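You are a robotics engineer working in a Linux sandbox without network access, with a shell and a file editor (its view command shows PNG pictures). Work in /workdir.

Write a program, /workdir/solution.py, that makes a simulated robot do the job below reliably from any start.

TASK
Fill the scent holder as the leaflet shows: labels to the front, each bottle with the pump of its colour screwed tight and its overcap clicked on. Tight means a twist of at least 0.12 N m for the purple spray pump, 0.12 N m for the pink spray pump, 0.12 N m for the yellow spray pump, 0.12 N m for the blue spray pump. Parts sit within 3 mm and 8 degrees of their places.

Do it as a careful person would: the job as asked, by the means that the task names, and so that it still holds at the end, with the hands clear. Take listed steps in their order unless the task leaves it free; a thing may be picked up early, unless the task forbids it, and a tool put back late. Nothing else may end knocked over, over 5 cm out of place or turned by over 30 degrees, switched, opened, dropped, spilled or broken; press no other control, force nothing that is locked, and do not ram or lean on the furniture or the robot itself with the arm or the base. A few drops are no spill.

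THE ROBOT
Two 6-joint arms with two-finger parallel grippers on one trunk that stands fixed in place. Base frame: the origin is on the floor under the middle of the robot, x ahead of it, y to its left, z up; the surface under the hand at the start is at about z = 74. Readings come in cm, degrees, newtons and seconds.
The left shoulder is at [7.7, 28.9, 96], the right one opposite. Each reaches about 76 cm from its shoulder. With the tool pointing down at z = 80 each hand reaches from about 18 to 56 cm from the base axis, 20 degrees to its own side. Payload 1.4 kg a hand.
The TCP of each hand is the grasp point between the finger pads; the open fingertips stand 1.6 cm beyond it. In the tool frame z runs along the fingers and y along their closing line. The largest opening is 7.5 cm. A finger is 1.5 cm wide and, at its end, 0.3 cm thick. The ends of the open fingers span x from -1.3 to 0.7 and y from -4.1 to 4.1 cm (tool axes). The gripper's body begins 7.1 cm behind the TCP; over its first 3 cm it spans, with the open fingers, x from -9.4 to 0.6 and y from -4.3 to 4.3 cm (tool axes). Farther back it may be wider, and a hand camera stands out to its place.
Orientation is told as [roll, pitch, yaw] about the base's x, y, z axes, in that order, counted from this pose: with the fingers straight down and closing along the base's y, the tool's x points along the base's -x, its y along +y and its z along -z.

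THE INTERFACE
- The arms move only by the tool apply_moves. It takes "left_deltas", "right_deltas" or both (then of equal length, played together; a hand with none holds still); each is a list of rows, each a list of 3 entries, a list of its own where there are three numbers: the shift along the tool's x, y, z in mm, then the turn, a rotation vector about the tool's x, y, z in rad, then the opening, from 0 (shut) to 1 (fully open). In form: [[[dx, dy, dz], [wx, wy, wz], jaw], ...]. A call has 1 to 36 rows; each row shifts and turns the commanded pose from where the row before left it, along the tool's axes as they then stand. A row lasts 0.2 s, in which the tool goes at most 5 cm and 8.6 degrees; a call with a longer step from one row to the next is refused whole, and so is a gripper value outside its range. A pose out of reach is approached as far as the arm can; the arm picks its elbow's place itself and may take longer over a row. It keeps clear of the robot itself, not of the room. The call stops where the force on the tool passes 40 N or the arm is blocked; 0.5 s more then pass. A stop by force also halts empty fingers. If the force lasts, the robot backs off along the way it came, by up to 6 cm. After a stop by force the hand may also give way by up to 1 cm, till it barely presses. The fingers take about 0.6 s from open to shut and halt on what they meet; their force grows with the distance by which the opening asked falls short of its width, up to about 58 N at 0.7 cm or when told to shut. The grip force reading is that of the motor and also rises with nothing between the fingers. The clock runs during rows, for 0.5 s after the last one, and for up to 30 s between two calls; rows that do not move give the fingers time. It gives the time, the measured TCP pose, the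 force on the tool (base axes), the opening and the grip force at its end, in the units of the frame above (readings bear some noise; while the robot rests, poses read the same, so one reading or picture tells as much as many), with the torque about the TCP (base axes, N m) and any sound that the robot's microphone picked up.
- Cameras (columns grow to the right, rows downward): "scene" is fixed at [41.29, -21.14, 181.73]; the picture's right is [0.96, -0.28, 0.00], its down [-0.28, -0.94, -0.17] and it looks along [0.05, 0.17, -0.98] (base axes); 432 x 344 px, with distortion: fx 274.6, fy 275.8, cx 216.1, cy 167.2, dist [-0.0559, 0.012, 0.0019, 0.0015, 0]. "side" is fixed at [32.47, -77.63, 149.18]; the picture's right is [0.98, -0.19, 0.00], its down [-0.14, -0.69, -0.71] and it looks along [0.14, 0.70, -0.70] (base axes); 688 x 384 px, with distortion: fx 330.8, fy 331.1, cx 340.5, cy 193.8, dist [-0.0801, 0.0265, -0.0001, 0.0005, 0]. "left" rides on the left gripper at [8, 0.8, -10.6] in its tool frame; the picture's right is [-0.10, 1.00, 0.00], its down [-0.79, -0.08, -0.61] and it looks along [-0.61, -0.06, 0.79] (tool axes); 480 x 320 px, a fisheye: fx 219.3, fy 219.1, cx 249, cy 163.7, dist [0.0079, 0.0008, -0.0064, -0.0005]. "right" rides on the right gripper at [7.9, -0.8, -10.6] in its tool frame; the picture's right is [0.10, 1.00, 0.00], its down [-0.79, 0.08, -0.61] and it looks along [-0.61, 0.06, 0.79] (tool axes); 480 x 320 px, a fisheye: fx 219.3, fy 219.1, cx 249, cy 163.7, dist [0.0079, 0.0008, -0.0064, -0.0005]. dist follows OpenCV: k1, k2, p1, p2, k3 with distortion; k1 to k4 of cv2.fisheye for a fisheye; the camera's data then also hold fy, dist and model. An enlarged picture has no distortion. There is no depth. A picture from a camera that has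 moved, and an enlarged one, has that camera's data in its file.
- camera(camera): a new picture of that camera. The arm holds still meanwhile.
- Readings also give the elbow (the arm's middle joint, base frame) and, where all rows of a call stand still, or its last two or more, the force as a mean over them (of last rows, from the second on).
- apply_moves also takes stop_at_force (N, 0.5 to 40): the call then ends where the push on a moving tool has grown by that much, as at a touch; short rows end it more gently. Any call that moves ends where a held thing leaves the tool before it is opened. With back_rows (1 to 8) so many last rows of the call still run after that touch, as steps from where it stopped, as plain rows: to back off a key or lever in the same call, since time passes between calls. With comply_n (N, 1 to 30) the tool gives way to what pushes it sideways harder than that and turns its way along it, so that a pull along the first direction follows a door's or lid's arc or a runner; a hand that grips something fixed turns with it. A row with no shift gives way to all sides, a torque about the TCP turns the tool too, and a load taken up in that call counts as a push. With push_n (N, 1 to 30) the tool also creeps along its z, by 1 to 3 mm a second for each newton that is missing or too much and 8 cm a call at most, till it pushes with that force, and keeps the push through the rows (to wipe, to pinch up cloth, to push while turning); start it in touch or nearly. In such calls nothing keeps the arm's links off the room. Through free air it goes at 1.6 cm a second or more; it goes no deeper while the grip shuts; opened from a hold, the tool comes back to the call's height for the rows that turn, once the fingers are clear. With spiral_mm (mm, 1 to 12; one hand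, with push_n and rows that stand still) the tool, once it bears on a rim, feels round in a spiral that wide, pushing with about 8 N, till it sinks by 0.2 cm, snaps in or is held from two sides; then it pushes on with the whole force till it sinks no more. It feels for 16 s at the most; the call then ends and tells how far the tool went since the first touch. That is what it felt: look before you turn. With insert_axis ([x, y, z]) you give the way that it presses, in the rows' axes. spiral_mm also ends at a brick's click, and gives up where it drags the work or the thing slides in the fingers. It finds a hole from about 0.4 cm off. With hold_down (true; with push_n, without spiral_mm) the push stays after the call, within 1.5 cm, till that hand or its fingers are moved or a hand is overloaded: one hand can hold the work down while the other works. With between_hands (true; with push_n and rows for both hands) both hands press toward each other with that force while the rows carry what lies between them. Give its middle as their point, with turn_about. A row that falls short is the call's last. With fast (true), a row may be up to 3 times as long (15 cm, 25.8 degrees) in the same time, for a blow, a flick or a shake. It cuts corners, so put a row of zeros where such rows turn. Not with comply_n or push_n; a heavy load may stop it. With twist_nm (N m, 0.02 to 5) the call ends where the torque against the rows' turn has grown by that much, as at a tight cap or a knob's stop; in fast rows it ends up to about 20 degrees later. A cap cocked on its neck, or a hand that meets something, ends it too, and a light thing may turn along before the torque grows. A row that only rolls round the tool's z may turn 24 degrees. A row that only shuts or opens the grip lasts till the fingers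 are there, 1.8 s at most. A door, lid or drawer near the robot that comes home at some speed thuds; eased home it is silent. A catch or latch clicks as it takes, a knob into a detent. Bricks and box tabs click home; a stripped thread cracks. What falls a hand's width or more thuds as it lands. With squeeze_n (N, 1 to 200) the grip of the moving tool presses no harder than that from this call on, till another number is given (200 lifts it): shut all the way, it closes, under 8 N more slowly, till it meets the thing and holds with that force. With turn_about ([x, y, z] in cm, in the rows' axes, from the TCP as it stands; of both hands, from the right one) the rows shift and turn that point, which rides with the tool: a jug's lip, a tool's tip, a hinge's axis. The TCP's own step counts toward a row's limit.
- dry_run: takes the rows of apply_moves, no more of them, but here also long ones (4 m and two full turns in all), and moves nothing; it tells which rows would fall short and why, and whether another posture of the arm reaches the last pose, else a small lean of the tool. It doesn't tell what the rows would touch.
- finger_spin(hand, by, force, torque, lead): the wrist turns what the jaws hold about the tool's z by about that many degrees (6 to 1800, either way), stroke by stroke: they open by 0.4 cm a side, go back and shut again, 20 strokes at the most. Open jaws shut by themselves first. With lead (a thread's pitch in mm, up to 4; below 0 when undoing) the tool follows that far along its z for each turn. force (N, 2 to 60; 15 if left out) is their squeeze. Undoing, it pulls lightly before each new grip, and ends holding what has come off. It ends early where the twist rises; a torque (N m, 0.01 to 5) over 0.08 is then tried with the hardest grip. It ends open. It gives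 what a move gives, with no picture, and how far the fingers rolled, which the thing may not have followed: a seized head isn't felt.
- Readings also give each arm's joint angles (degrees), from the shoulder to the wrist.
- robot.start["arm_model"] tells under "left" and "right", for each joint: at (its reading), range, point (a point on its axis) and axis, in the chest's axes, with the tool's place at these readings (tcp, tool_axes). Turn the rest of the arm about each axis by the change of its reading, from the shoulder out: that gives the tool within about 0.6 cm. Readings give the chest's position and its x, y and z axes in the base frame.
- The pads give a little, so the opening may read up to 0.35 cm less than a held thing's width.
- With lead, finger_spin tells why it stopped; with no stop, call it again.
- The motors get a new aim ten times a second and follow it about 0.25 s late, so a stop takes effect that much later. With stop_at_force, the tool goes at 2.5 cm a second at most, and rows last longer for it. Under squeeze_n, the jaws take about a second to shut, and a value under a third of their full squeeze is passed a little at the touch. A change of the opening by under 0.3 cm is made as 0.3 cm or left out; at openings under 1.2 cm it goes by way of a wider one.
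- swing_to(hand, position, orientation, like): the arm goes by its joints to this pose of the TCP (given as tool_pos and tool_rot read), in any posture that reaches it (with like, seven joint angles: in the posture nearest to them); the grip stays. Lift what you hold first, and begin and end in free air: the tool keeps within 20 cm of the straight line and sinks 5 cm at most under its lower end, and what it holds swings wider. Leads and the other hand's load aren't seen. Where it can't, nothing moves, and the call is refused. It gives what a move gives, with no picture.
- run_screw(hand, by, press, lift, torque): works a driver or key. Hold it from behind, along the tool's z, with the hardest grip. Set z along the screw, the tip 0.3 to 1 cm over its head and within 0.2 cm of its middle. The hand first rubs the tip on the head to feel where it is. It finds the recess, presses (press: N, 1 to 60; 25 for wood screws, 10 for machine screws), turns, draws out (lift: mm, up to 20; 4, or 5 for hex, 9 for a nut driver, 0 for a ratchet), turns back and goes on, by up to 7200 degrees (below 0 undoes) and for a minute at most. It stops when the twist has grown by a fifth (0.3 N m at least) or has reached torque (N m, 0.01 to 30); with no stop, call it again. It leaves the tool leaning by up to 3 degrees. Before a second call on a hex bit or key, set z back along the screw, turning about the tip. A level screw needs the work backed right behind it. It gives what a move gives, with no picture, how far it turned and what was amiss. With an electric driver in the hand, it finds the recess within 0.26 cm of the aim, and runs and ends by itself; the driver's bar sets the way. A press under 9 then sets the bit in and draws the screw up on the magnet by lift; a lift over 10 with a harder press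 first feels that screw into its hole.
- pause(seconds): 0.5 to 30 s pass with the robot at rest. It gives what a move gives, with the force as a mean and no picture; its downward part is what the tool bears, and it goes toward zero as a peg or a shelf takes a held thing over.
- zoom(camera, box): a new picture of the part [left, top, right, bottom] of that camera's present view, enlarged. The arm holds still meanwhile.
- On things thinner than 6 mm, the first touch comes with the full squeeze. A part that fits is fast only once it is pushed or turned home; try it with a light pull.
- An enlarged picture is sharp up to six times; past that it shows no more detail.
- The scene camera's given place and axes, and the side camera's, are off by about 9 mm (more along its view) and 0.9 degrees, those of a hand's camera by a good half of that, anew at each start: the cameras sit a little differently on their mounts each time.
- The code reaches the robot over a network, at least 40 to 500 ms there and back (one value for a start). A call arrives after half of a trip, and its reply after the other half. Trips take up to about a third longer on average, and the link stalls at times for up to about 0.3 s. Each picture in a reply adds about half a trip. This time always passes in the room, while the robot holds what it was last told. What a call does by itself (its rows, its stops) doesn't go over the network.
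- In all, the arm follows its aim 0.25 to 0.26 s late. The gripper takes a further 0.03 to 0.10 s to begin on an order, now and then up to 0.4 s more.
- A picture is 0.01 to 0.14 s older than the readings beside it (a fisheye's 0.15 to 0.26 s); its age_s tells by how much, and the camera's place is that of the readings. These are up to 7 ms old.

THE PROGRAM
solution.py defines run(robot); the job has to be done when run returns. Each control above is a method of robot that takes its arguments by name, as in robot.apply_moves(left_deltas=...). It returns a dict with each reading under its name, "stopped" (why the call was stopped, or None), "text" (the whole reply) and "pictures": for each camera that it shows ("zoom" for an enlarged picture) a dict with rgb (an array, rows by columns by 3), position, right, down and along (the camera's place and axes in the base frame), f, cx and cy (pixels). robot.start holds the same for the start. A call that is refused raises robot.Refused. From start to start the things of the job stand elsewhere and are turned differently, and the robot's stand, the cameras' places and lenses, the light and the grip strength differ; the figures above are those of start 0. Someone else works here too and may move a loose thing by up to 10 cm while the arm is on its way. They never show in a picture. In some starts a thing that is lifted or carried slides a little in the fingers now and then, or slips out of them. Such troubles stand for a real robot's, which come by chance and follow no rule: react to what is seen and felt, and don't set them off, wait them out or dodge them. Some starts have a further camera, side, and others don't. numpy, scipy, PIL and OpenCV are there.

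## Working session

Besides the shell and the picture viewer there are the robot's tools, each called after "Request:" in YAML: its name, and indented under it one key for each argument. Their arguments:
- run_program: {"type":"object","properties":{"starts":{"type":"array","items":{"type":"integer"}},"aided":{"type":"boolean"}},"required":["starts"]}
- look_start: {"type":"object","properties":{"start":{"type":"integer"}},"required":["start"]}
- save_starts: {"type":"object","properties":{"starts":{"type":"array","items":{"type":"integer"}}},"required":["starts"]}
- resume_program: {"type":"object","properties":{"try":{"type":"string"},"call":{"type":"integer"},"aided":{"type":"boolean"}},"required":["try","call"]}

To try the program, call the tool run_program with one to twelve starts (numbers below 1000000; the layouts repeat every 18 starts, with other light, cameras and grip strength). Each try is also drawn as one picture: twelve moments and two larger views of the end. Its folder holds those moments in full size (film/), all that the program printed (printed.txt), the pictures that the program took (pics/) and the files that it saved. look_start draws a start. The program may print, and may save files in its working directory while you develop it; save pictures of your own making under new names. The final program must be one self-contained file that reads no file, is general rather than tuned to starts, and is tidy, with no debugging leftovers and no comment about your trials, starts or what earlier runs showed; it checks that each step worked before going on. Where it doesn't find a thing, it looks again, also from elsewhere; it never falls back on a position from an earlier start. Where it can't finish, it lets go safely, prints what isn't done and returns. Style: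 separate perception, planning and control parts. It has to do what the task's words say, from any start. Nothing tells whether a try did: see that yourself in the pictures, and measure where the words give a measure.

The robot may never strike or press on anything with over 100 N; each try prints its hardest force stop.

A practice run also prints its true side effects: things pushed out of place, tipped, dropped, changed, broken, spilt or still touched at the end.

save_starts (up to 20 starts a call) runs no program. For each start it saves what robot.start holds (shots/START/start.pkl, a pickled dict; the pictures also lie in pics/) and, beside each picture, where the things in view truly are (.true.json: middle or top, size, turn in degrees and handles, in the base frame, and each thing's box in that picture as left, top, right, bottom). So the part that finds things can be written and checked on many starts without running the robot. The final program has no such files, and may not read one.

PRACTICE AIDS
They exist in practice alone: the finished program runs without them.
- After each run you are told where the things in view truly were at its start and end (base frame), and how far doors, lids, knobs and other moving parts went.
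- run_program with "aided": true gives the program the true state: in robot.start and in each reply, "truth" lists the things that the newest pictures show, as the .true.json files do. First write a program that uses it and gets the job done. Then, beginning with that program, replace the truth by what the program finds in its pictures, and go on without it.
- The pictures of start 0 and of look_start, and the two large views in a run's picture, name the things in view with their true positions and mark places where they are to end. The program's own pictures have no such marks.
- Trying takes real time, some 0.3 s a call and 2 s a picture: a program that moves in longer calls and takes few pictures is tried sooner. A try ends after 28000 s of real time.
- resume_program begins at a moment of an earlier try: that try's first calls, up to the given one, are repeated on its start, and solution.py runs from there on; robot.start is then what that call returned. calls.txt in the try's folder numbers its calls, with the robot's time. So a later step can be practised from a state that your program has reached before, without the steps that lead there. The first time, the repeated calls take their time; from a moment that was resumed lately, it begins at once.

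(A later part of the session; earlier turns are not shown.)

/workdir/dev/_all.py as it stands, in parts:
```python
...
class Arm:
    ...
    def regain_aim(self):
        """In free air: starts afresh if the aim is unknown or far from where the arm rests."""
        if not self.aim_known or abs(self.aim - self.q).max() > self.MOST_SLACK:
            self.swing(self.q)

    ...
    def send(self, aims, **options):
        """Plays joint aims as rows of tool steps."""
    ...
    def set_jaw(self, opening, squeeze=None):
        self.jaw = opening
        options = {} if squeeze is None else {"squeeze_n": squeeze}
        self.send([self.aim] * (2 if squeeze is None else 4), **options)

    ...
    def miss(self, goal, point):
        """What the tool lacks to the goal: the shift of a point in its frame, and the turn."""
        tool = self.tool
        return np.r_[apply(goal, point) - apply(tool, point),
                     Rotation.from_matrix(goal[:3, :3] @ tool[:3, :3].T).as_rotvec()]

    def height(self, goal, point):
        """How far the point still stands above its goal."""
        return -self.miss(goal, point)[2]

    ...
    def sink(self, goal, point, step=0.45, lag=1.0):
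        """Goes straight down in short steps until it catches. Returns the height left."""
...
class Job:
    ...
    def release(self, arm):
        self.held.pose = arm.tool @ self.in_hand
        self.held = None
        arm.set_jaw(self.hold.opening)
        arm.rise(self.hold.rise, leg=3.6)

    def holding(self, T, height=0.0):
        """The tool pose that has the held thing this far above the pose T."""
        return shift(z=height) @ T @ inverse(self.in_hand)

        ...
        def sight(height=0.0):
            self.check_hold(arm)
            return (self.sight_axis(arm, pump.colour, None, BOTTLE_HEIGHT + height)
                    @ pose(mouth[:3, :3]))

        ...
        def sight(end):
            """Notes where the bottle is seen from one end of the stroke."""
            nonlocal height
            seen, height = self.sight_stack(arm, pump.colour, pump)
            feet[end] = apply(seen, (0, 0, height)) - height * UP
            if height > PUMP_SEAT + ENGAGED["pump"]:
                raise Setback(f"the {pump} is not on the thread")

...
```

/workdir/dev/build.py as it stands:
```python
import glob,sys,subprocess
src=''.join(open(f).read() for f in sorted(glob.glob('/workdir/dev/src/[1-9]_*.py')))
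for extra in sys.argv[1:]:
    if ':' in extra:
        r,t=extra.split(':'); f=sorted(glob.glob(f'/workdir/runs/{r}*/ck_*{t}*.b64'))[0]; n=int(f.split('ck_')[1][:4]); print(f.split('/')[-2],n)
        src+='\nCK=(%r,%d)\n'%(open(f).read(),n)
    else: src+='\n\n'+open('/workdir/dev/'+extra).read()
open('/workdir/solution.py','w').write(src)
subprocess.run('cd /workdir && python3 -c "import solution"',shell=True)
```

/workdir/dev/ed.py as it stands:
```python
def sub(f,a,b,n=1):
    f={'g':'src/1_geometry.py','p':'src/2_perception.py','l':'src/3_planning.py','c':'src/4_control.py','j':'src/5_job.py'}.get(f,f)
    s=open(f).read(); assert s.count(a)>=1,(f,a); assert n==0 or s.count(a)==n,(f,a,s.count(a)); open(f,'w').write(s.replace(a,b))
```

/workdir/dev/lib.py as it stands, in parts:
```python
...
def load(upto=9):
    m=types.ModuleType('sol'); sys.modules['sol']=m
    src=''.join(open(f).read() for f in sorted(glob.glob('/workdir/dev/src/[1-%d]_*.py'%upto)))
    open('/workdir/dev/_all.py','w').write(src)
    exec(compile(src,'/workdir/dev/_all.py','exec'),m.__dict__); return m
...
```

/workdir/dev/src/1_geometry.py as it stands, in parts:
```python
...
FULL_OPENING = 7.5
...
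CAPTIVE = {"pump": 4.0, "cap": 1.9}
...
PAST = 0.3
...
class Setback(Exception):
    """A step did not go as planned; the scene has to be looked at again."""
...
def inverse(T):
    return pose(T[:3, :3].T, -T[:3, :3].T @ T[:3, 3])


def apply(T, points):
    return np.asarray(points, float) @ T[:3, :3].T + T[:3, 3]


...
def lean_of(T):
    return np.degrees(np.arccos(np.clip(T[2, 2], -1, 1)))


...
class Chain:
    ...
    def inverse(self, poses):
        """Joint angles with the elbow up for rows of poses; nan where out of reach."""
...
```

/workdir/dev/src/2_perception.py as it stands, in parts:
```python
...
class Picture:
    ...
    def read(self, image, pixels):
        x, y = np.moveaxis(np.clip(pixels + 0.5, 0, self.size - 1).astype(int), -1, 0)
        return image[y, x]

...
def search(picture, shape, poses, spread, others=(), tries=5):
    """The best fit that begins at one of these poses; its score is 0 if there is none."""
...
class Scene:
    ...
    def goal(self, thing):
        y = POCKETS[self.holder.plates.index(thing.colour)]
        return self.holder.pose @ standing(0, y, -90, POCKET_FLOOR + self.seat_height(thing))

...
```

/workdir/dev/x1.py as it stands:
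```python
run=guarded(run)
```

```bash
cd /workdir/dev && cat > t64.py <<'EOF'
import pickle,sys,numpy as np
np.set_printoptions(precision=1,suppress=True,linewidth=200)
for run in sys.argv[1:]:
    raw=pickle.load(open('/workdir/runs/%s/raw.pkl'%run,'rb')); st={s[0]:s for s in pickle.load(open('/workdir/runs/%s/states.pkl'%run,'rb'))}
    rel=[int(l[1:].split()[0])+1 for l in open('/workdir/runs/%s/log.txt'%run) if '] release' in l]
    for n in rel:
        if n in st and n-1 in st and n+1 in st:
            a,b,c=st[n-1],st[n],st[n+1]
            print(n,'slack',np.degrees(a[3]-a[2]),'F',a[5],'->',b[5],'dq',np.degrees(b[2]-a[2]),'next slack',np.degrees(c[3]-c[2]),c[5])
EOF
python3 t64.py 043_start57 043_start66; awk -F'[][ ]' '$2>=690 && $2<=740' ../runs/043_start67/log.txt | grep -v "fit pink" | cut -c1-150
```

```text
248 slack [ 0.1  1.   0.6 -2.   0.   0.2] F [ 3.5 -0.5  5.1] -> [ 2.3 -1.4  2.2] dq [ 0.  -0.   0.5 -1.7  0.  -0. ] next slack [ 0.1 -0.6 -0.9  0.3  0.   0.2] [-2.9  1.  -2.9]
295 slack [-0.1  0.5 -0.4  0.  -0.2 -0. ] F [-3.3  2.5 -0.2] -> [0.2 0.5 0.6] dq [-0.1 -0.  -0.  -0.  -0.   0. ] next slack [-0.1 -1.  -0.4 -0.1 -0.2 -0. ] [-1.   1.6 -2.2]
358 slack [ 0.2  1.   0.6 -2.4 -0.6  0. ] F [-1.3 -1.1  5.6] -> [-0.3  0.5 -0.1] dq [-0.2 -0.  -0.1  0.1 -0.   0. ] next slack [ 0.3 -1.3 -0.4  0.3 -0.5  0.1] [ 1.6  1.5 -2.2]
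403 slack [-0.4  1.   0.4 -1.4 -0.3 -0.3] F [0.4 0.7 5.2] -> [ 0.2 -0.3  2. ] dq [-0.  -0.  -0.  -0.7  0.  -0. ] next slack [-0.1 -0.9 -0.5  0.1 -0.2 -0.2] [ 0.6 -1.9 -2. ]
462 slack [ 0.1  1.   1.3 -2.3  0.3  0.1] F [ 1.7 -0.5  5.6] -> [ 0.  -0.4  1.1] dq [-0.1 -0.1 -0.   0.1 -0.1 -0. ] next slack [ 0.3 -1.2  0.2 -0.1  0.4  0.1] [ 0.2 -0.3 -1.5]
531 slack [ 0.   3.  -0.3  0.   0.3 -0.2] F [-6.2 -5.8  3.5] -> [ 0.2 -0.1  0.3] dq [-0.  -0.1 -0.  -0.  -0.   0. ] next slack [ 0.1 -1.4  0.3 -0.3  0.3 -0.1] [ 4.9  4.1 -0.4]
684 slack [ 0.3  3.   0.4 -0.1  0.2  0.2] F [-2.7 -2.8  5.8] -> [ 0.8 -0.3  1.7] dq [-0.   1.6  0.   0.   0.  -0. ] next slack [ 0.5 -1.7  0.4 -0.2  0.3  0.3] [ 3.2  2.1 -1.3]
844 slack [0.1 2.1 0.  0.2 0.2 0.3] F [-4.1 -2.6  5.3] -> [-0.3 -0.5  0.4] dq [ 0.  -0.1 -0.   0.1 -0.   0. ] next slack [ 0.1 -1.6 -0.1  0.5  0.2  0.3] [ 0.3  0.1 -0.8]
987 slack [-0.2  2.6 -0.2  0.3 -0.1  0.2] F [-7.6 -1.9  5.6] -> [-0.6 -1.  -0.9] dq [-0.  -0.2 -0.   0.1  0.  -0. ] next slack [-0.1 -1.  -0.9  1.5 -0.1  0.1] [-0.5 -0.9 -2.8]
1249 slack [-0.1  2.8 -0.1 -0.1  0.2 -0. ] F [-3.3 -2.6  4.9] -> [ 0.2 -0.4  0.3] dq [ 0.1 -0.1 -0.   0.  -0.   0. ] next slack [-0.1 -1.  -0.2 -0.1  0.2 -0. ] [5.9 3.5 0.7]
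1340 slack [-0.2  3.2  0.7 -0.7 -0.1 -0. ] F [-2.4 -0.8  7.4] -> [-2.1  0.1  1.4] dq [-0.   1.9  0.4 -0.2  0.  -0. ] next slack [-0.2 -0.4  1.2 -0.5 -0.1 -0. ] [1.6 1.4 1. ]
1409 slack [ 0.2  2.9  0.3 -0.1 -0.1 -0.1] F [-5.3 -2.8  4.1] -> [-1.8 -2.4  0.7] dq [ 0.   1.8 -0.   0.  -0.   0. ] next slack [ 0.2 -0.5 -0.5  0.3 -0.1 -0.1] [-3.2 -1.8 -2.1]
146 slack [ 0.2  1.3  0.4 -1.9 -0.6  0.2] F [-1.2  0.7  4.3] -> [-0.7  0.3  2.3] dq [ 0.  -0.   0.  -1.4 -0.   0. ] next slack [ 0.3 -0.7 -0.9  0.2 -0.6  0.2] [-0.1 -0.3 -1.7]
228 slack [ 0.1  0.5  0.8 -1.9  0.2  0.3] F [-0.7  0.5  2.8] -> [ 1.1 -0.3  1.3] dq [-0.1 -0.   0.  -1.2 -0.   0. ] next slack [ 0.1 -1.3 -0.5 -0.2  0.3  0.3] [ 3.6 -1.8 -1.2]
277 slack [ 0.2  0.8  0.5 -1.7 -0.2 -0.1] F [ 1.5 -1.2  3.4] -> [ 3.2 -1.8  1.8] dq [-0.  -0.  -0.  -0.9  0.  -0.1] next slack [ 0.3 -0.8 -1.4  0.7 -0.2  0. ] [ 1.2 -0.8 -1.3]
331 slack [ 0.3  0.8  0.6 -1.7  0.1  0.1] F [-2.3  2.3  2.1] -> [-2.   1.7  0.7] dq [ 0.   0.  -0.  -0.1 -0.   0. ] next slack [ 0.3 -1.4 -0.7 -0.1  0.   0.1] [-0.7  0.9 -2.3]
403 slack [-0.1  3.  -0.6  0.3  0.2 -0.3] F [-6.7 -6.5  3.5] -> [-3.1 -3.1  2.3] dq [ 0.   1.3 -0.  -0.   0.  -0. ] next slack [-0.  -0.4 -1.1  0.6  0.2 -0.2] [ 0.2  0.3 -1.7]
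539 slack [ 0.1  2.9 -0.7  0.3 -0.1 -0.1] F [-5.6 -4.5  4. ] -> [-1.5 -1.8  2.2] dq [ 0.   1.1 -0.  -0.  -0.   0. ] next slack [ 0.  -0.9 -0.9  0.5 -0.1 -0.1] [-1.2 -1.4 -2.1]
681 slack [ 0.1  2.7 -0.5  0.2  0.1  0. ] F [-4.8 -4.5  3. ] -> [-2.7 -2.4  1.7] dq [ 0.1  1.   0.   0.   0.  -0. ] next slack [ 0.2 -0.7 -0.5  0.1  0.2  0.1] [ 1.2 -0.7 -1.2]
843 slack [-0.   3.1 -0.4 -0.1  0.1 -0.1] F [-6.4 -3.9  4.4] -> [-2.4 -0.4  1.4] dq [ 0.   1.7 -0.   0.1 -0.   0. ] next slack [ 0.  -0.8 -0.4 -0.2  0.1 -0.1] [ 1.6  1.2 -1. ]
1061 slack [ 0.2  3.5 -1.4  0.6 -0.1  0.1] F [-6.4 -5.4  2.5] -> [-1.1 -2.1  0.9] dq [-0.   1.2 -0.  -0.   0.  -0. ] next slack [ 0.3 -0.3 -1.4  0.5  0.   0.2] [ 2.5  2.5 -0.8]
1132 slack [ 0.3  1.9 -0.   0.1  0.1  0.2] F [-4.7 -2.3  0.8] -> [-1.7 -2.8  0.6] dq [-0.   0.3  0.  -0.   0.   0. ] next slack [ 0.3 -0.7 -0.8  0.2  0.1  0.2] [4.5 4.1 0. ]
1198 slack [ 0.3  2.7  0.1 -0.1  0.3  0.1] F [-7.7 -3.7  3.7] -> [-0.8 -1.4  1.6] dq [ 0.   0.9 -0.  -0.  -0.   0. ] next slack [ 0.3 -0.9 -0.8  0.3  0.3  0.1] [ 0.8  0.2 -2.4]
[696 1391s]     hoist 0.05 [0.32 0.3  0.05] [ 1.6  0.8 -2. ] in 5
[704 1402s]     hoist -0.01 [ 0.33  0.3  -0.01] [ 3.6  2.4 -1. ] in 6
[711 1412s]     hoist -0.39 [ 0.12  0.24 -0.39] [6.6 3.7 1.2] in 5
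[718 1423s]     hoist -0.27 [ 0.17  0.1  -0.27] [8.4 4.9 0.6] in 5
[723 1430s]     hoist -0.02 [ 0.29  0.12 -0.02] [7.5 4.8 1.1] in 3
[724 1431s]     line_up [ 0.45  0.29 -0.53] -> [ 0.28  0.22 -0.24] in 37
[725 1432s]     plunge 0.05 [ 0.21  0.07 -0.05] [-4.8 -3.2 -0.8] in 1
[731 1442s]     sink -1.16 [0.46 0.27 1.16] [-1.8 -1.1  0.2] in 6
[731 1442s] FED pink pump 0.70 tries 2 [0.28 0.23]
[732 1442s]     held 1 0.59 [0.08 0.18 0.15] [12.74  0.1  -0.27] xyz [48.77 -2.92 87.09] yaw 114.5 lean 12.6
[733 1442s]     held 4 0.90 [-0.1   0.76  0.42] [37.51  5.45 -0.35] xyz [48.32 -3.32 87.35] yaw 116.2 lean 37.8
[734 1442s]   stack 0.00 xyz [48.77 -2.67 74.7 ] yaw -90.4 lean 0.2
[735 1447s]     sink -0.25 [5.38 3.47 0.25] [ 3.2  1.  -1.4] in 1
[736 1447s]     held 1 0.88 [-0.    0.03  0.02] [ 0.49  0.2  -0.03] xyz [43.42 -6.18 85.56] yaw 114.4 lean 15.3
[737 1447s]   stack 0.00 xyz [48.87 -2.52 74.75] yaw -90.2 lean 0.1
[738 1450s]     settle [ 5.61  3.75 -0.52] -> [1.58 1.1  1.26] 2.07 in 1
[739 1450s]     held 1 0.89 [ 0.01 -0.01  0.02] [ 0.95  0.07 -0.02] xyz [47.43 -3.51 83.76] yaw 114.6 lean 5.7
[740 1450s]   stack 0.00 xyz [49.04 -2.6  74.9 ] yaw -90.7 lean 3.9
[740 1450s]     line_up [2.28 0.63 0.88] -> [2.28 0.63 0.88] in 0
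[740 1450s]     plunge 0.02 [ 2.15  0.52 -0.02] [-1.5  0.   1.2] in 0
[740 1450s] FED pink pump 0.90 tries 1 [0.13 0.1 ]
[740 1450s] release right
```

```bash
cd /workdir/dev && cat > t65.py <<'EOF'
import pickle,sys,numpy as np
np.set_printoptions(precision=1,suppress=True,linewidth=200)
run,a,b,step=sys.argv[1],*map(int,sys.argv[2:5])
raw={r[0]:r for r in pickle.load(open('/workdir/runs/%s/raw.pkl'%run,'rb'))}; K=np.array([80,80,80,10,10,10])
print([n for n in raw if raw[n][1]=='swing_to'])
for s in [s for s in pickle.load(open('/workdir/runs/%s/states.pkl'%run,'rb')) if a<=s[0]<=b][::step]:
    n,h,q,aim,kn,F,M,J=s; tau=-(J[:3].T@F/100+J[3:].T@M)
    print(n,h[0],'slack',np.degrees(aim-q),'by torque',np.degrees(tau/K),'diff',np.degrees(aim-q-tau/K))
EOF
python3 t65.py 043_start67 520 745 6;  awk -F'[][ ]' '$2>=640 && $2<=696' ../runs/043_start67/log.txt | grep -v "fit pink" | cut -c1-150
```

```text
[1, 2, 747]
520 r slack [-0.   0.2 -0.6  0.6  0.2  0.1] by torque [ 0.1  0.3  0.8  5.5 -0.2  0.2] diff [-0.1 -0.2 -1.4 -4.9  0.4 -0.1]
528 r slack [ 0.   2.3 -1.4  1.1  0.2  0.1] by torque [-0.2  0.2  0.3  1.6  0.4 -0. ] diff [ 0.2  2.1 -1.8 -0.5 -0.2  0.1]
536 l slack [-0.1 -0.4 -1.   0.7  0.2  0.2] by torque [-0.5  0.9  1.2  7.8  0.7 -1.3] diff [ 0.4 -1.3 -2.2 -7.  -0.5  1.5]
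543 l slack [-0.2 -0.6 -0.6  0.2  0.   0. ] by torque [ 0.3  0.5  0.3  0.5 -1.2  0. ] diff [-0.5 -1.1 -0.9 -0.3  1.2 -0. ]
549 l slack [-0.5  0.2 -1.   0.6 -0.6 -0.8] by torque [-0.2 -0.6 -0.5 -1.9  0.1 -0.5] diff [-0.3  0.7 -0.5  2.5 -0.7 -0.2]
557 l slack [-0.2 -0.  -0.6  0.5  0.4  0.2] by torque [-0.1  0.6  1.   5.9  0.3 -0.9] diff [-0.2 -0.6 -1.6 -5.4  0.2  1. ]
563 l slack [-0.4  0.3 -1.4  1.2 -0.4 -0.6] by torque [-0.2 -0.1 -0.5 -2.8  0.6 -0.7] diff [-0.3  0.4 -0.9  4.  -0.9  0.2]
571 l slack [-0.2  0.3 -1.7  1.   0.2  0.2] by torque [ 0.1 -0.2 -0.3 -1.7  0.1  0.4] diff [-0.3  0.5 -1.4  2.7  0.1 -0.1]
577 l slack [-0.2 -0.  -1.5  0.7  0.2  0.2] by torque [ 0.  -0.3 -0.4 -2.4  0.2  0.3] diff [-0.2  0.3 -1.1  3.1  0.  -0.1]
583 l slack [-0.4  0.2 -1.2  0.5 -0.3 -0.4] by torque [-0.2 -0.5 -1.  -5.9  0.  -1.5] diff [-0.2  0.7 -0.3  6.4 -0.3  1. ]
591 l slack [-0.  -0.3 -1.4  1.   0.1  0.4] by torque [ 0.1  0.2  0.3  1.5 -0.4 -0.2] diff [-0.1 -0.5 -1.7 -0.5  0.5  0.6]
597 l slack [-0.3 -0.4 -0.4 -0.3 -0.  -0.2] by torque [-0.5  0.8  1.4  7.3  1.  -1.3] diff [ 0.2 -1.1 -1.7 -7.6 -1.   1.1]
603 l slack [-0.4  0.7 -1.3  0.8 -0.1 -0.2] by torque [ -0.3  -1.3  -2.2 -13.9   0.   -2.5] diff [-0.1  2.   0.9 14.8 -0.1  2.3]
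611 l slack [-0.1  0.1 -1.5  0.9  0.1  0.2] by torque [ 0.4 -0.4 -0.5 -2.7 -0.7  0.4] diff [-0.4  0.4 -1.   3.6  0.7 -0.2]
617 l slack [-0.3  0.7 -1.9  1.3 -0.4 -0.4] by torque [-0.3 -0.1 -0.5 -2.9  0.9 -1. ] diff [-0.   0.9 -1.4  4.2 -1.3  0.6]
625 l slack [-0.1  0.1 -1.4  0.8  0.2  0.1] by torque [ 0.  -0.6 -0.7 -3.8  0.4  0.7] diff [-0.1  0.7 -0.7  4.6 -0.2 -0.6]
631 l slack [-0.3 -0.9 -0.2 -0.3 -0.5 -0.6] by torque [-0.3  0.2  0.8  5.3  0.8 -1. ] diff [ 0.  -1.2 -1.  -5.6 -1.3  0.4]
640 r slack [ 0.   1.7 -2.   1.  -0.1 -0.2] by torque [-0.3 -0.4 -0.7 -4.6  0.7 -0.4] diff [ 0.3  2.1 -1.2  5.7 -0.8  0.2]
649 r slack [ 0.1  1.1 -0.9  0.7  0.4  0.6] by torque [ 0.   0.8  0.9  4.  -0.1  0.4] diff [ 0.1  0.4 -1.8 -3.3  0.5  0.2]
656 r slack [ 0.3  0.5 -1.6  0.8  0.2  0.3] by torque [ 0.3 -1.  -1.3 -6.5 -1.   0.5] diff [-0.   1.4 -0.3  7.3  1.1 -0.1]
662 r slack [ 0.4 -0.4 -2.   1.2  0.1  0.3] by torque [ 0.  -0.1  0.8  7.1 -0.3  0.1] diff [ 0.3 -0.3 -2.8 -5.9  0.4  0.3]
673 r slack [-0.3  0.2 -2.  -0.3  0.1 -0.3] by torque [-0.1  0.3  0.6  4.1  0.2 -0. ] diff [-0.2 -0.1 -2.6 -4.4 -0.2 -0.3]
679 r slack [-0.1  1.9 -2.6  1.2  0.3 -0.1] by torque [ 0.   0.2  0.  -0.8 -0.1 -0.2] diff [-0.2  1.7 -2.6  1.9  0.4  0. ]
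685 r slack [-0.   1.9 -3.1  1.3  0.3  0.6] by torque [-0.4  0.1  0.2  1.1  0.8  0.1] diff [ 0.3  1.8 -3.3  0.2 -0.5  0.4]
693 r slack [-0.  -0.5 -2.2  1.   0.1  0.2] by torque [-0.1 -0.3  0.   2.1  0.2 -0.2] diff [ 0.  -0.2 -2.2 -1.  -0.1  0.4]
699 r slack [-0.  -0.1 -1.7  1.1  0.2  0.2] by torque [-0.3  1.   1.8 12.7  0.7 -0. ] diff [  0.3  -1.1  -3.5 -11.6  -0.5   0.2]
705 r slack [-0.   1.3 -1.5  1.   0.1  0.2] by torque [ 0.1 -0.6 -1.1 -7.1 -0.3  0.1] diff [-0.1  1.9 -0.4  8.1  0.4  0.1]
711 r slack [ 0.1 -0.8 -1.7  0.9  0.3  0.2] by torque [ 0.2  0.5  1.4 10.7 -0.6  0.3] diff [-0.  -1.3 -3.  -9.8  0.9 -0.2]
717 r slack [-0.1 -0.9 -1.9  0.9  0.2  0.2] by torque [ 0.2  0.6  1.6 12.3 -0.5  0.2] diff [ -0.2  -1.5  -3.5 -11.4   0.7  -0.1]
723 r slack [ 0.  -0.7 -1.7  0.9  0.1  0.2] by torque [ 0.   0.5  1.6 12.4 -0.1  0.4] diff [  0.   -1.2  -3.3 -11.5   0.2  -0.2]
729 r slack [ 0.1  2.  -0.5  2.   0.2  0.1] by torque [-0.1  0.7 -0.1 -4.3  0.3 -0.2] diff [ 0.2  1.3 -0.4  6.3 -0.   0.2]
742 r slack [-0.1 -0.3 -1.4  1.2  0.1 -0.4] by torque [-0.1 -0.5 -0.5 -1.9  0.5 -0.2] diff [-0.   0.2 -0.8  3.1 -0.4 -0.2]
[641 1296s]     search pink 0.90 xyz [ 56.23 -36.39  81.11] yaw 81.8 lean 0.5
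[643 1298s]     settle [-0.33 -0.44 -1.08] -> [0.32 0.07 0.04] 0.33 in 1
[645 1300s]     search pink 0.93 xyz [ 56.28 -36.4   81.09] yaw 77.1 lean 0.6
[647 1304s]     settle [ 0.05 -0.01 -0.14] -> [ 0.07  0.16 -0.01] 0.17 in 2
[651 1313s]     settle [ 0.22 -0.25 -0.26] -> [ 0.01 -0.05  0.11] 0.13 in 3
[652 1313s]     search pink 0.93 xyz [ 56.31 -36.3   81.15] yaw 74.7 lean 0.5
[658 1326s]     settle [0.04 0.05 0.17] -> [-0.18 -0.04 -0.21] 0.28 in 6
[664 1339s]     held 1 0.97 [0.01 0.03 0.01] [ 0.06  0.02 -0.03] xyz [ 56.31 -36.34  90.13] yaw 74.6 lean 0.9
[664 1339s] insert right pink pump
[664 1339s] go right xyz [48.7 -2.8 95.6] head 35 lean 20
[666 1345s]     held 1 0.97 [ 0.01  0.   -0.  ] [ 0.05 -0.05 -0.04] xyz [48.42 -2.62 92.48] yaw 114.9 lean 1.1
[667 1345s]   stack 0.00 xyz [48.9  -2.67 74.93] yaw -90.5 lean 0.2
[668 1348s]     settle [ 0.62 -0.1  -0.46] -> [0.64 0.53 1.05] 1.04 in 1
[669 1348s]     held 1 0.98 [ 0.01  0.01 -0.  ] [ 0.06 -0.04 -0.03] xyz [48.46 -3.14 90.96] yaw 114.4 lean 2.0
[670 1348s]   stack 0.00 xyz [49.04 -2.87 74.91] yaw -90.7 lean 0.1
[670 1348s]     line_up [0.8  0.34 0.53] -> [0.8  0.34 0.53] in 0
[671 1350s]     plunge 0.01 [ 0.97  0.24 -0.01] [ 0.1 -0.5  1.2] in 1
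[676 1359s]     sink 0.80 [ 0.13 -0.11 -0.8 ] [-1.7 -0.9  4.5] in 5
[685 1375s]     settle [ 0.41  0.08 -0.87] -> [0.31 0.26 0.18] 0.42 in 8
[686 1375s]     held 1 0.87 [0.02 0.08 0.12] [ 0.94 -0.52 -0.07] xyz [48.99 -2.96 91.94] yaw 114.6 lean 1.3
[687 1375s]   stack 0.00 xyz [48.98 -2.86 74.84] yaw -90.7 lean 0.1
[696 1391s]     hoist 0.05 [0.32 0.3  0.05] [ 1.6  0.8 -2. ] in 5
```

```bash
cd /workdir/dev && cat > t66.py <<'EOF'
import pickle,sys,numpy as np,re
np.set_printoptions(precision=1,suppress=True,linewidth=200,sign=' ')
for run in sys.argv[1:]:
    raw=pickle.load(open('/workdir/runs/%s/raw.pkl'%run,'rb')); ST=pickle.load(open('/workdir/runs/%s/states.pkl'%run,'rb'))
    ev=[(0,'cal')]+[(int(l[1:].split()[0]),' '.join(l.split()[2:3]+l.split()[-3:-1][:1])) for l in open('/workdir/runs/%s/log.txt'%run) if re.search(r'\] (pick|screw) ',l)]+[(9999,'')]
    print(run,[(r[0],r[2]['hand'][0]) for r in raw if r[1]=='swing_to'])
    for (a,t),(b,_) in zip(ev,ev[1:]):
        o=''
        for h in ('left','right'):
            s=np.array([np.degrees(x[3]-x[2]) for x in ST if a<=x[0]<min(b,a+55) and x[1]==h])
            o+=' | '+h[0]+(str(np.median(s,0)) if len(s)>12 else ' '*31)
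        print('%4d %-14s'%(a,t),o)
EOF
python3 t66.py 043_start67 043_start57 043_start66
```

```text
043_start67 [(1, 'l'), (2, 'r'), (747, 'r')]
   0 cal             | l                                | r                               
  63 pick purple     | l[-0.  -0.2 -0.1 -0.3 -0.1  0.2] | r                               
 103 pick purple     | l[-0.1 -0.6 -0.  -0.2 -0.2  0.1] | r                               
 162 pick pink       | l                                | r[-0.  -0.6 -0.8  0.  -0.3  0. ]
 288 pick yellow     | l[-0.1 -0.3 -0.3  0.4  0.1  0.1] | r                               
 324 pick yellow     | l                                | r[ 0.   0.3 -1.3  0.2 -0.   0.1]
 379 pick blue       | l                                | r[-0.1 -0.  -1.4 -0.3  0.4  0.2]
 445 pick purple     | l                                | r[-0.  -0.2 -1.7  1.   0.3  0.1]
 530 screw screw     | l[-0.3 -0.  -1.   0.5 -0.1 -0.2] | r                               
 639 pick pink       | l                                | r[ 0.   1.1 -1.8  0.9  0.3  0.3]
 743 screw screw     | l                                | r                               
 763 pick pink       | l                                | r[-0.   0.2 -0.  -0.1  0.1  0.2]
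 796 pick pink       | l                                | r[ 0.1  0.2 -0.2 -0.   0.4  0.1]
 860 screw screw     | l                                | r[ 0.1  0.2 -0.3  0.1  0.4  0.5]
 965 pick yellow     | l                                | r[ 0.   0.2 -0.4  0.1  0.1  0.2]
1027 screw screw     | l                                | r[-0.1 -0.2 -0.1  0.  -0.1  0.1]
1135 pick blue       | l                                | r[-0.2 -0.4  0.4  0.1 -0.1 -0.3]
1204 screw screw     | l                                | r[-0.1 -0.6  0.1  0.1  0.   0.1]
1284 pick purple     | l                                | r[-0.2 -1.2  0.5  0.5 -0.4 -0.2]
1365 pick pink       | l                                | r[-0.2 -0.  -0.3  0.8 -0.4 -0.5]
1431 pick yellow     | l                                | r[-0.3 -0.8  0.3  0.7 -0.4 -0.5]
1513 pick blue       | l                                | r[-0.3 -0.8 -0.5  1.  -0.4 -0.4]
043_start57 [(1, 'l'), (2, 'r'), (36, 'r'), (1136, 'r')]
   0 cal             | l                                | r                               
  62 pick purple     | l[-0.1 -0.7  0.2 -0.2 -0.1  0.1] | r                               
 254 pick pink       | l[-0.2 -0.2 -0.4  0.  -0.1  0. ] | r                               
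 301 pick yellow     | l                                | r[ 0.1  0.1 -0.7  0.1 -0.2  0. ]
 367 pick blue       | l[-0.2 -0.2 -0.3 -0.2 -0.1 -0.2] | r                               
 410 pick blue       | l                                | r[ 0.2 -0.3 -0.3 -0.3  0.3  0.1]
 468 pick purple     | l                                | r[ 0.1 -0.1 -0.2 -0.4  0.3 -0.2]
 533 screw screw     | l[-0.2 -0.1 -0.  -0.1  0.2 -0.2] | r                               
 628 pick pink       | l                                | r[ 0.4  0.   0.4 -0.3  0.2  0.2]
 686 screw screw     | l                                | r[ 0.3 -0.5  0.1 -0.4  0.6  0.5]
 791 pick yellow     | l                                | r[ 0.2 -0.4  0.3  0.   0.3  0.3]
 846 screw screw     | l                                | r[ 0.2 -0.6  0.2  0.2  0.1  0.6]
 926 pick blue       | l                                | r[-0.  -0.5  0.1  0.2  0.1  0.1]
 989 screw screw     | l                                | r[ 0.1 -0.7  0.   0.5  0.1  0.6]
1064 pick purple     | l                                | r[-0.2 -0.2 -0.5  0.7  0.   0.1]
1178 pick pink       | l                                | r[-0.1  0.2  0.2 -0.2  0.1  0.2]
1276 pick yellow     | l                                | r[-0.  -0.2  0.1 -0.2  0.1 -0.1]
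1364 pick blue       | l                                | r[ 0.1 -0.1 -0.1 -0.  -0.  -0.1]
043_start66 [(1, 'l'), (2, 'r'), (978, 'l')]
   0 cal             | l                                | r                               
  59 pick purple     | l[ 0.1 -0.7 -0.1 -0.3 -0.2  0.2] | r                               
 152 pick pink       | l[ 0.2  0.  -0.5 -0.2  0.1 -0.2] | r                               
 234 pick yellow     | l[ 0.2  0.1 -0.7 -0.1  0.1  0. ] | r                               
 283 pick blue       | l[ 0.3  0.1 -0.4 -0.4  0.3  0.1] | r                               
 339 pick purple     | l                                | r[-0.1 -0.2 -0.6 -0.1 -0.1 -0.3]
 405 screw screw     | l[ 0.1  0.   0.1 -0.3 -0.1 -0.3] | r                               
 480 pick pink       | l                                | r[ 0.1  0.1 -0.5  0.  -0.2 -0.1]
 541 screw screw     | l[ 0.3  0.2 -0.5  0.2 -0.5 -0.1] | r                               
 623 pick yellow     | l                                | r[ 0.   0.1 -0.4 -0.2 -0.   0. ]
 683 screw screw     | l[ 0.1  0.7 -1.5  0.5 -0.1 -0.3] | r                               
 781 pick blue       | l                                | r[-0.  -0.1 -0.1 -0.3  0.  -0.1]
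 845 screw screw     | l                                | r[ 0.1 -0.1 -0.5  0.3 -0.2  0.6]
 938 pick purple     | l[-0.   0.3 -1.3  0.6  0.3  0. ] | r                               
1014 pick pink       | l                                | r[ 0.3  0.4 -1.   0.3 -0.1  0.1]
1085 pick yellow     | l                                | r[ 0.3 -0.  -0.2 -0.2  0.1  0.2]
1154 pick blue       | l                                | r[ 0.3  0.1 -0.3 -0.   0.2  0.2]
```

```bash
cd /workdir && python3 - <<'EOF'
import glob,re,numpy as np
rows=[];leans=[]
for f in sorted(glob.glob('runs/0[34]*/log.txt')):
    L=open(f).read().split('\n')
    for i,l in enumerate(L):
        m=re.search(r'line_up \[(.*?)\] ->',l)
        if m:
            v=np.array(m.group(1).split(),float)
            if v[2]>0.3:
                nxt=next((x for x in L[i:] if 'FED' in x or 'SETBACK' in x or 'press' in x),'')
                rows.append((round(float(np.hypot(*v[:2])),2),v[2],f.split('/')[1],nxt[:70]))
        if re.search(r'FED \w+ pump 0.70',l):
            h=[x for x in L[i:i+6] if ' held ' in x]; s=[x for x in L[i:i+12] if 'stack' in x]
            if h and s:
                g=lambda x:np.array(re.search(r'xyz \[(.*?)\]',x).group(1).split(),float)
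                leans.append((float(h[-1].split()[-1]) if 'held 4' in h[-1] else float(h[0].split()[-1]),round(float(np.hypot(*(g(h[0])-g(s[0]))[:2])),2),f.split('/')[1]))
print(len(rows)); [print(r) for r in sorted(rows)[-12:]]
print(len(leans),sorted(leans)[-10:]); print(sorted(leans,key=lambda x:x[1])[-10:])
EOF
```

```text
10
(0.04, np.float64(0.58), '043_start61', '[1116 2135s] FED pink cap 0.86 tries 1 [0. 0.]')
(0.08, np.float64(0.44), '043_start64', '[426 792s] FED purple pump 0.90 tries 3 [0.03 0.03]')
(0.12, np.float64(0.71), '043_start67', '[527 1020s] FED purple pump 0.90 tries 1 [0.12 0.12]')
(0.17, np.float64(0.67), '043_start57', '[291 520s] FED pink bottle 0.60 tries 1 [-0.06  0.  ]')
(0.19, np.float64(0.6), '041_start39', '[1456 3370s] FED purple cap 0.70 tries 1 [0. 0.]')
(0.2, np.float64(0.57), '043_start64', '[665 1362s] FED yellow pump 0.70 tries 1 [0. 0.]')
(0.28, np.float64(0.55), '043_start63', '[901 1807s] FED blue pump 0.70 tries 1 [0. 0.]')
(0.34, np.float64(0.81), '041_start40', '[1526 3010s] FED blue cap 0.70 tries 1 [0. 0.]')
(0.87, np.float64(0.53), '043_start67', '[731 1442s] FED pink pump 0.70 tries 2 [0.28 0.23]')
(2.37, np.float64(0.88), '043_start67', '[740 1450s] FED pink pump 0.90 tries 1 [0.13 0.1 ]')
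209 [(2.1, 0.09, '039_start18'), (2.1, 0.16, '041_start44'), (2.1, 0.23, '040_start16'), (2.9, 0.13, '038_start4'), (3.0, 0.02, '038_start5'), (6.1, 0.44, '040_start2'), (7.5, 0.12, '040_start12'), (14.5, 0.57, '038_start10'), (15.0, 0.47, '041_start44'), (37.8, 0.25, '043_start67')]
[(1.4, 0.5, '038_start9'), (0.3, 0.5, '039_start10'), (1.2, 0.51, '039_start21'), (0.1, 0.55, '039_start10'), (14.5, 0.57, '038_start10'), (0.9, 0.61, '039_start28'), (0.9, 0.62, '043_start56'), (0.4, 0.63, '041_start47'), (0.5, 0.74, '041_start40'), (0.5, 0.86, '041_start36')]
```

```bash
cd /workdir/dev && cp -r src src_run43 && python3 - <<'EOF'
from ed import sub
sub('c','''            self.swing(self.q)

    def swing''','''            with suppress(Setback):
                self.swing(self.q)

    def swing''')
sub('c','''            if self.reading["stopped"]:
                self.aim, self.aim_known = self.q + self.bias, False
                raise Setback(f"the {self.hand} arm was stopped: {self.reading['stopped']}")
            if "out of reach" in self.reading["text"]:
                self.swing(self.q)
                raise Setback(f"the {self.hand} arm fell short of a pose")''','''            if self.reading["stopped"]:
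                self.aim, self.aim_known = self.q.copy(), False
                raise Setback(f"the {self.hand} arm was stopped: {self.reading['stopped']}")
            if "out of reach" in self.reading["text"]:
                self.aim, self.aim_known = self.q.copy(), False
                self.regain_aim()
                raise Setback(f"the {self.hand} arm fell short of a pose")''')
sub('c','''    def follow_joints(self, goals):''','''    def loosen(self, opening):
        """Opens the grip with the joints at ease, since opening under load may shift their aim."""
        self.send([self.q] * 2)
        self.set_jaw(opening)
        self.aim_known = False

    def follow_joints(self, goals):''')
sub('j','''        self.held = None
        arm.set_jaw(self.hold.opening)''','''        self.held = None
        arm.loosen(self.hold.opening)''')
sub('j','''            arm.set_jaw(hold.opening - 0.4)''','''            arm.loosen(hold.opening - 0.4)''')
sub('j','''            arm.set_jaw(max(opening, min(arm.width + 1, FULL_OPENING)))''','''            arm.loosen(max(opening, min(arm.width + 1, FULL_OPENING)))''')
sub('j','''            if arm.height(self.holding(gate), lead) > -PAST and lean_of(self.held.pose) > 12:
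                raise Setback(f"the {self.held} has tilted in the fingers")
''','''            miss = arm.miss(self.holding(gate), lead)
            if miss[2] < PAST:
                self.check_upright()
            elif np.linalg.norm(miss[:2]) > 0.8:
                raise Setback(f"the {self.held} has gone down beside its place")
''')
sub('j','''    # ---- handling
''','''    def check_upright(self):
        if lean_of(self.held.pose) > self.MOST_TILT:
            raise Setback(f"the {self.held} has tilted in the fingers")

    # ---- handling
''')
sub('j','''    ROUNDS, ATTEMPTS = 4, 6''','''    MOST_TILT, ROUNDS, ATTEMPTS = 12, 4, 6''')
sub('j','''        arm.sink(self.holding(sight(), 1.3), self.in_hand[:3, 3], step=0.6, lag=1.3)''','''        gate = sight()
        self.check_upright()
        arm.sink(self.holding(gate, 1.3), self.in_hand[:3, 3], step=0.6, lag=1.3)''')
sub('j','''            off = apply(inverse(self.scene.goal(self.held)), apply(arm.tool, self.in_hand[:3, 3]))
            if np.linalg.norm(off[:2]) < 1.5 and off[2] < CAPTIVE[self.held.kind]:
                self.release(arm)''','''            off = inverse(self.scene.goal(self.held)) @ arm.tool @ self.in_hand
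            if (np.linalg.norm(off[:2, 3]) < 1.5 and off[2, 3] < CAPTIVE[self.held.kind]
                    and lean_of(off) < 2 * self.MOST_TILT):
                self.release(arm)''')
EOF
awk 'length>100{print FILENAME": "FNR": "$0}' src/*.py; python3 build.py dbg.py x1.py; cat a1.py | head -30; for k in insert seat cover; do python3 a1.py 043 $k | tail -3; done
```

```text
import re,glob,sys
for f in sorted(glob.glob('/workdir/runs/%s*/log.txt'%sys.argv[1]),key=lambda f:int(f.split('start')[1].split('/')[0])):
    L=open(f).read().split('\n'); print(f.split('/')[-2]); cur=None; pl=[]
    for i,l in enumerate(L):
        w=l.split()
        if len(w)<3: continue
        if w[2] in('seat','insert','cover'): cur=' '.join(w[2:])+' '+L[i+1+(('[19.' in L[i+1].replace('[ ','[')) )].split('xyz')[-1]; pl=[]
        if w[2]=='plunge': pl.append(w[3])
        if w[2]=='FED' or 'does not go in' in l and w[2]=='SETBACK':
            if sys.argv[2] in cur and (len(sys.argv)<4 or sys.argv[3] in l or 'SETB' in l): print('  ',w[0],cur,'|',' '.join(pl),'|',' '.join(w[8:])[:30])
            pl=[]
   [726 insert right yellow pump  [48.5  0.5 95.4] head 35 lean 25 | 0.05 | [0.13 0.11]
   [877 insert right blue pump  [48.6 -6.4 95.5] head 5 lean 25 | -0.02 | [0. 0.]
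   [900 insert right blue pump  [48.6 -6.4 95.5] head 5 lean 25 | 0.08 | [0.17 0.03]
   [206 seat left pink bottle  [48.6  8.  87.4] head 0 lean 15 | 0.58 0.62 0.59 -0.39 | [-0.06 0. ]
   [264 seat left yellow bottle  [48.5  0.8 87.3] head 0 lean 20 | -0.37 | [-0.06 0. ]
   [322 seat left blue bottle  [48.4 -6.4 87.2] head 0 lean 35 | -0.02 | [-0.06 0. ]
   [1244 cover right yellow cap  [48.3  0.8 92.5] head -5 lean 30 | 0.68 0.05 | [ 0.13 -0. ]
   [1303 cover right blue cap  [48.5 -6.4 92.6] head 5 lean 19 | -0.12 | [0. 0.]
   [1319 cover right blue cap  [48.5 -6.4 92.6] head 5 lean 19 | 0.08 | [0. 0.]
```

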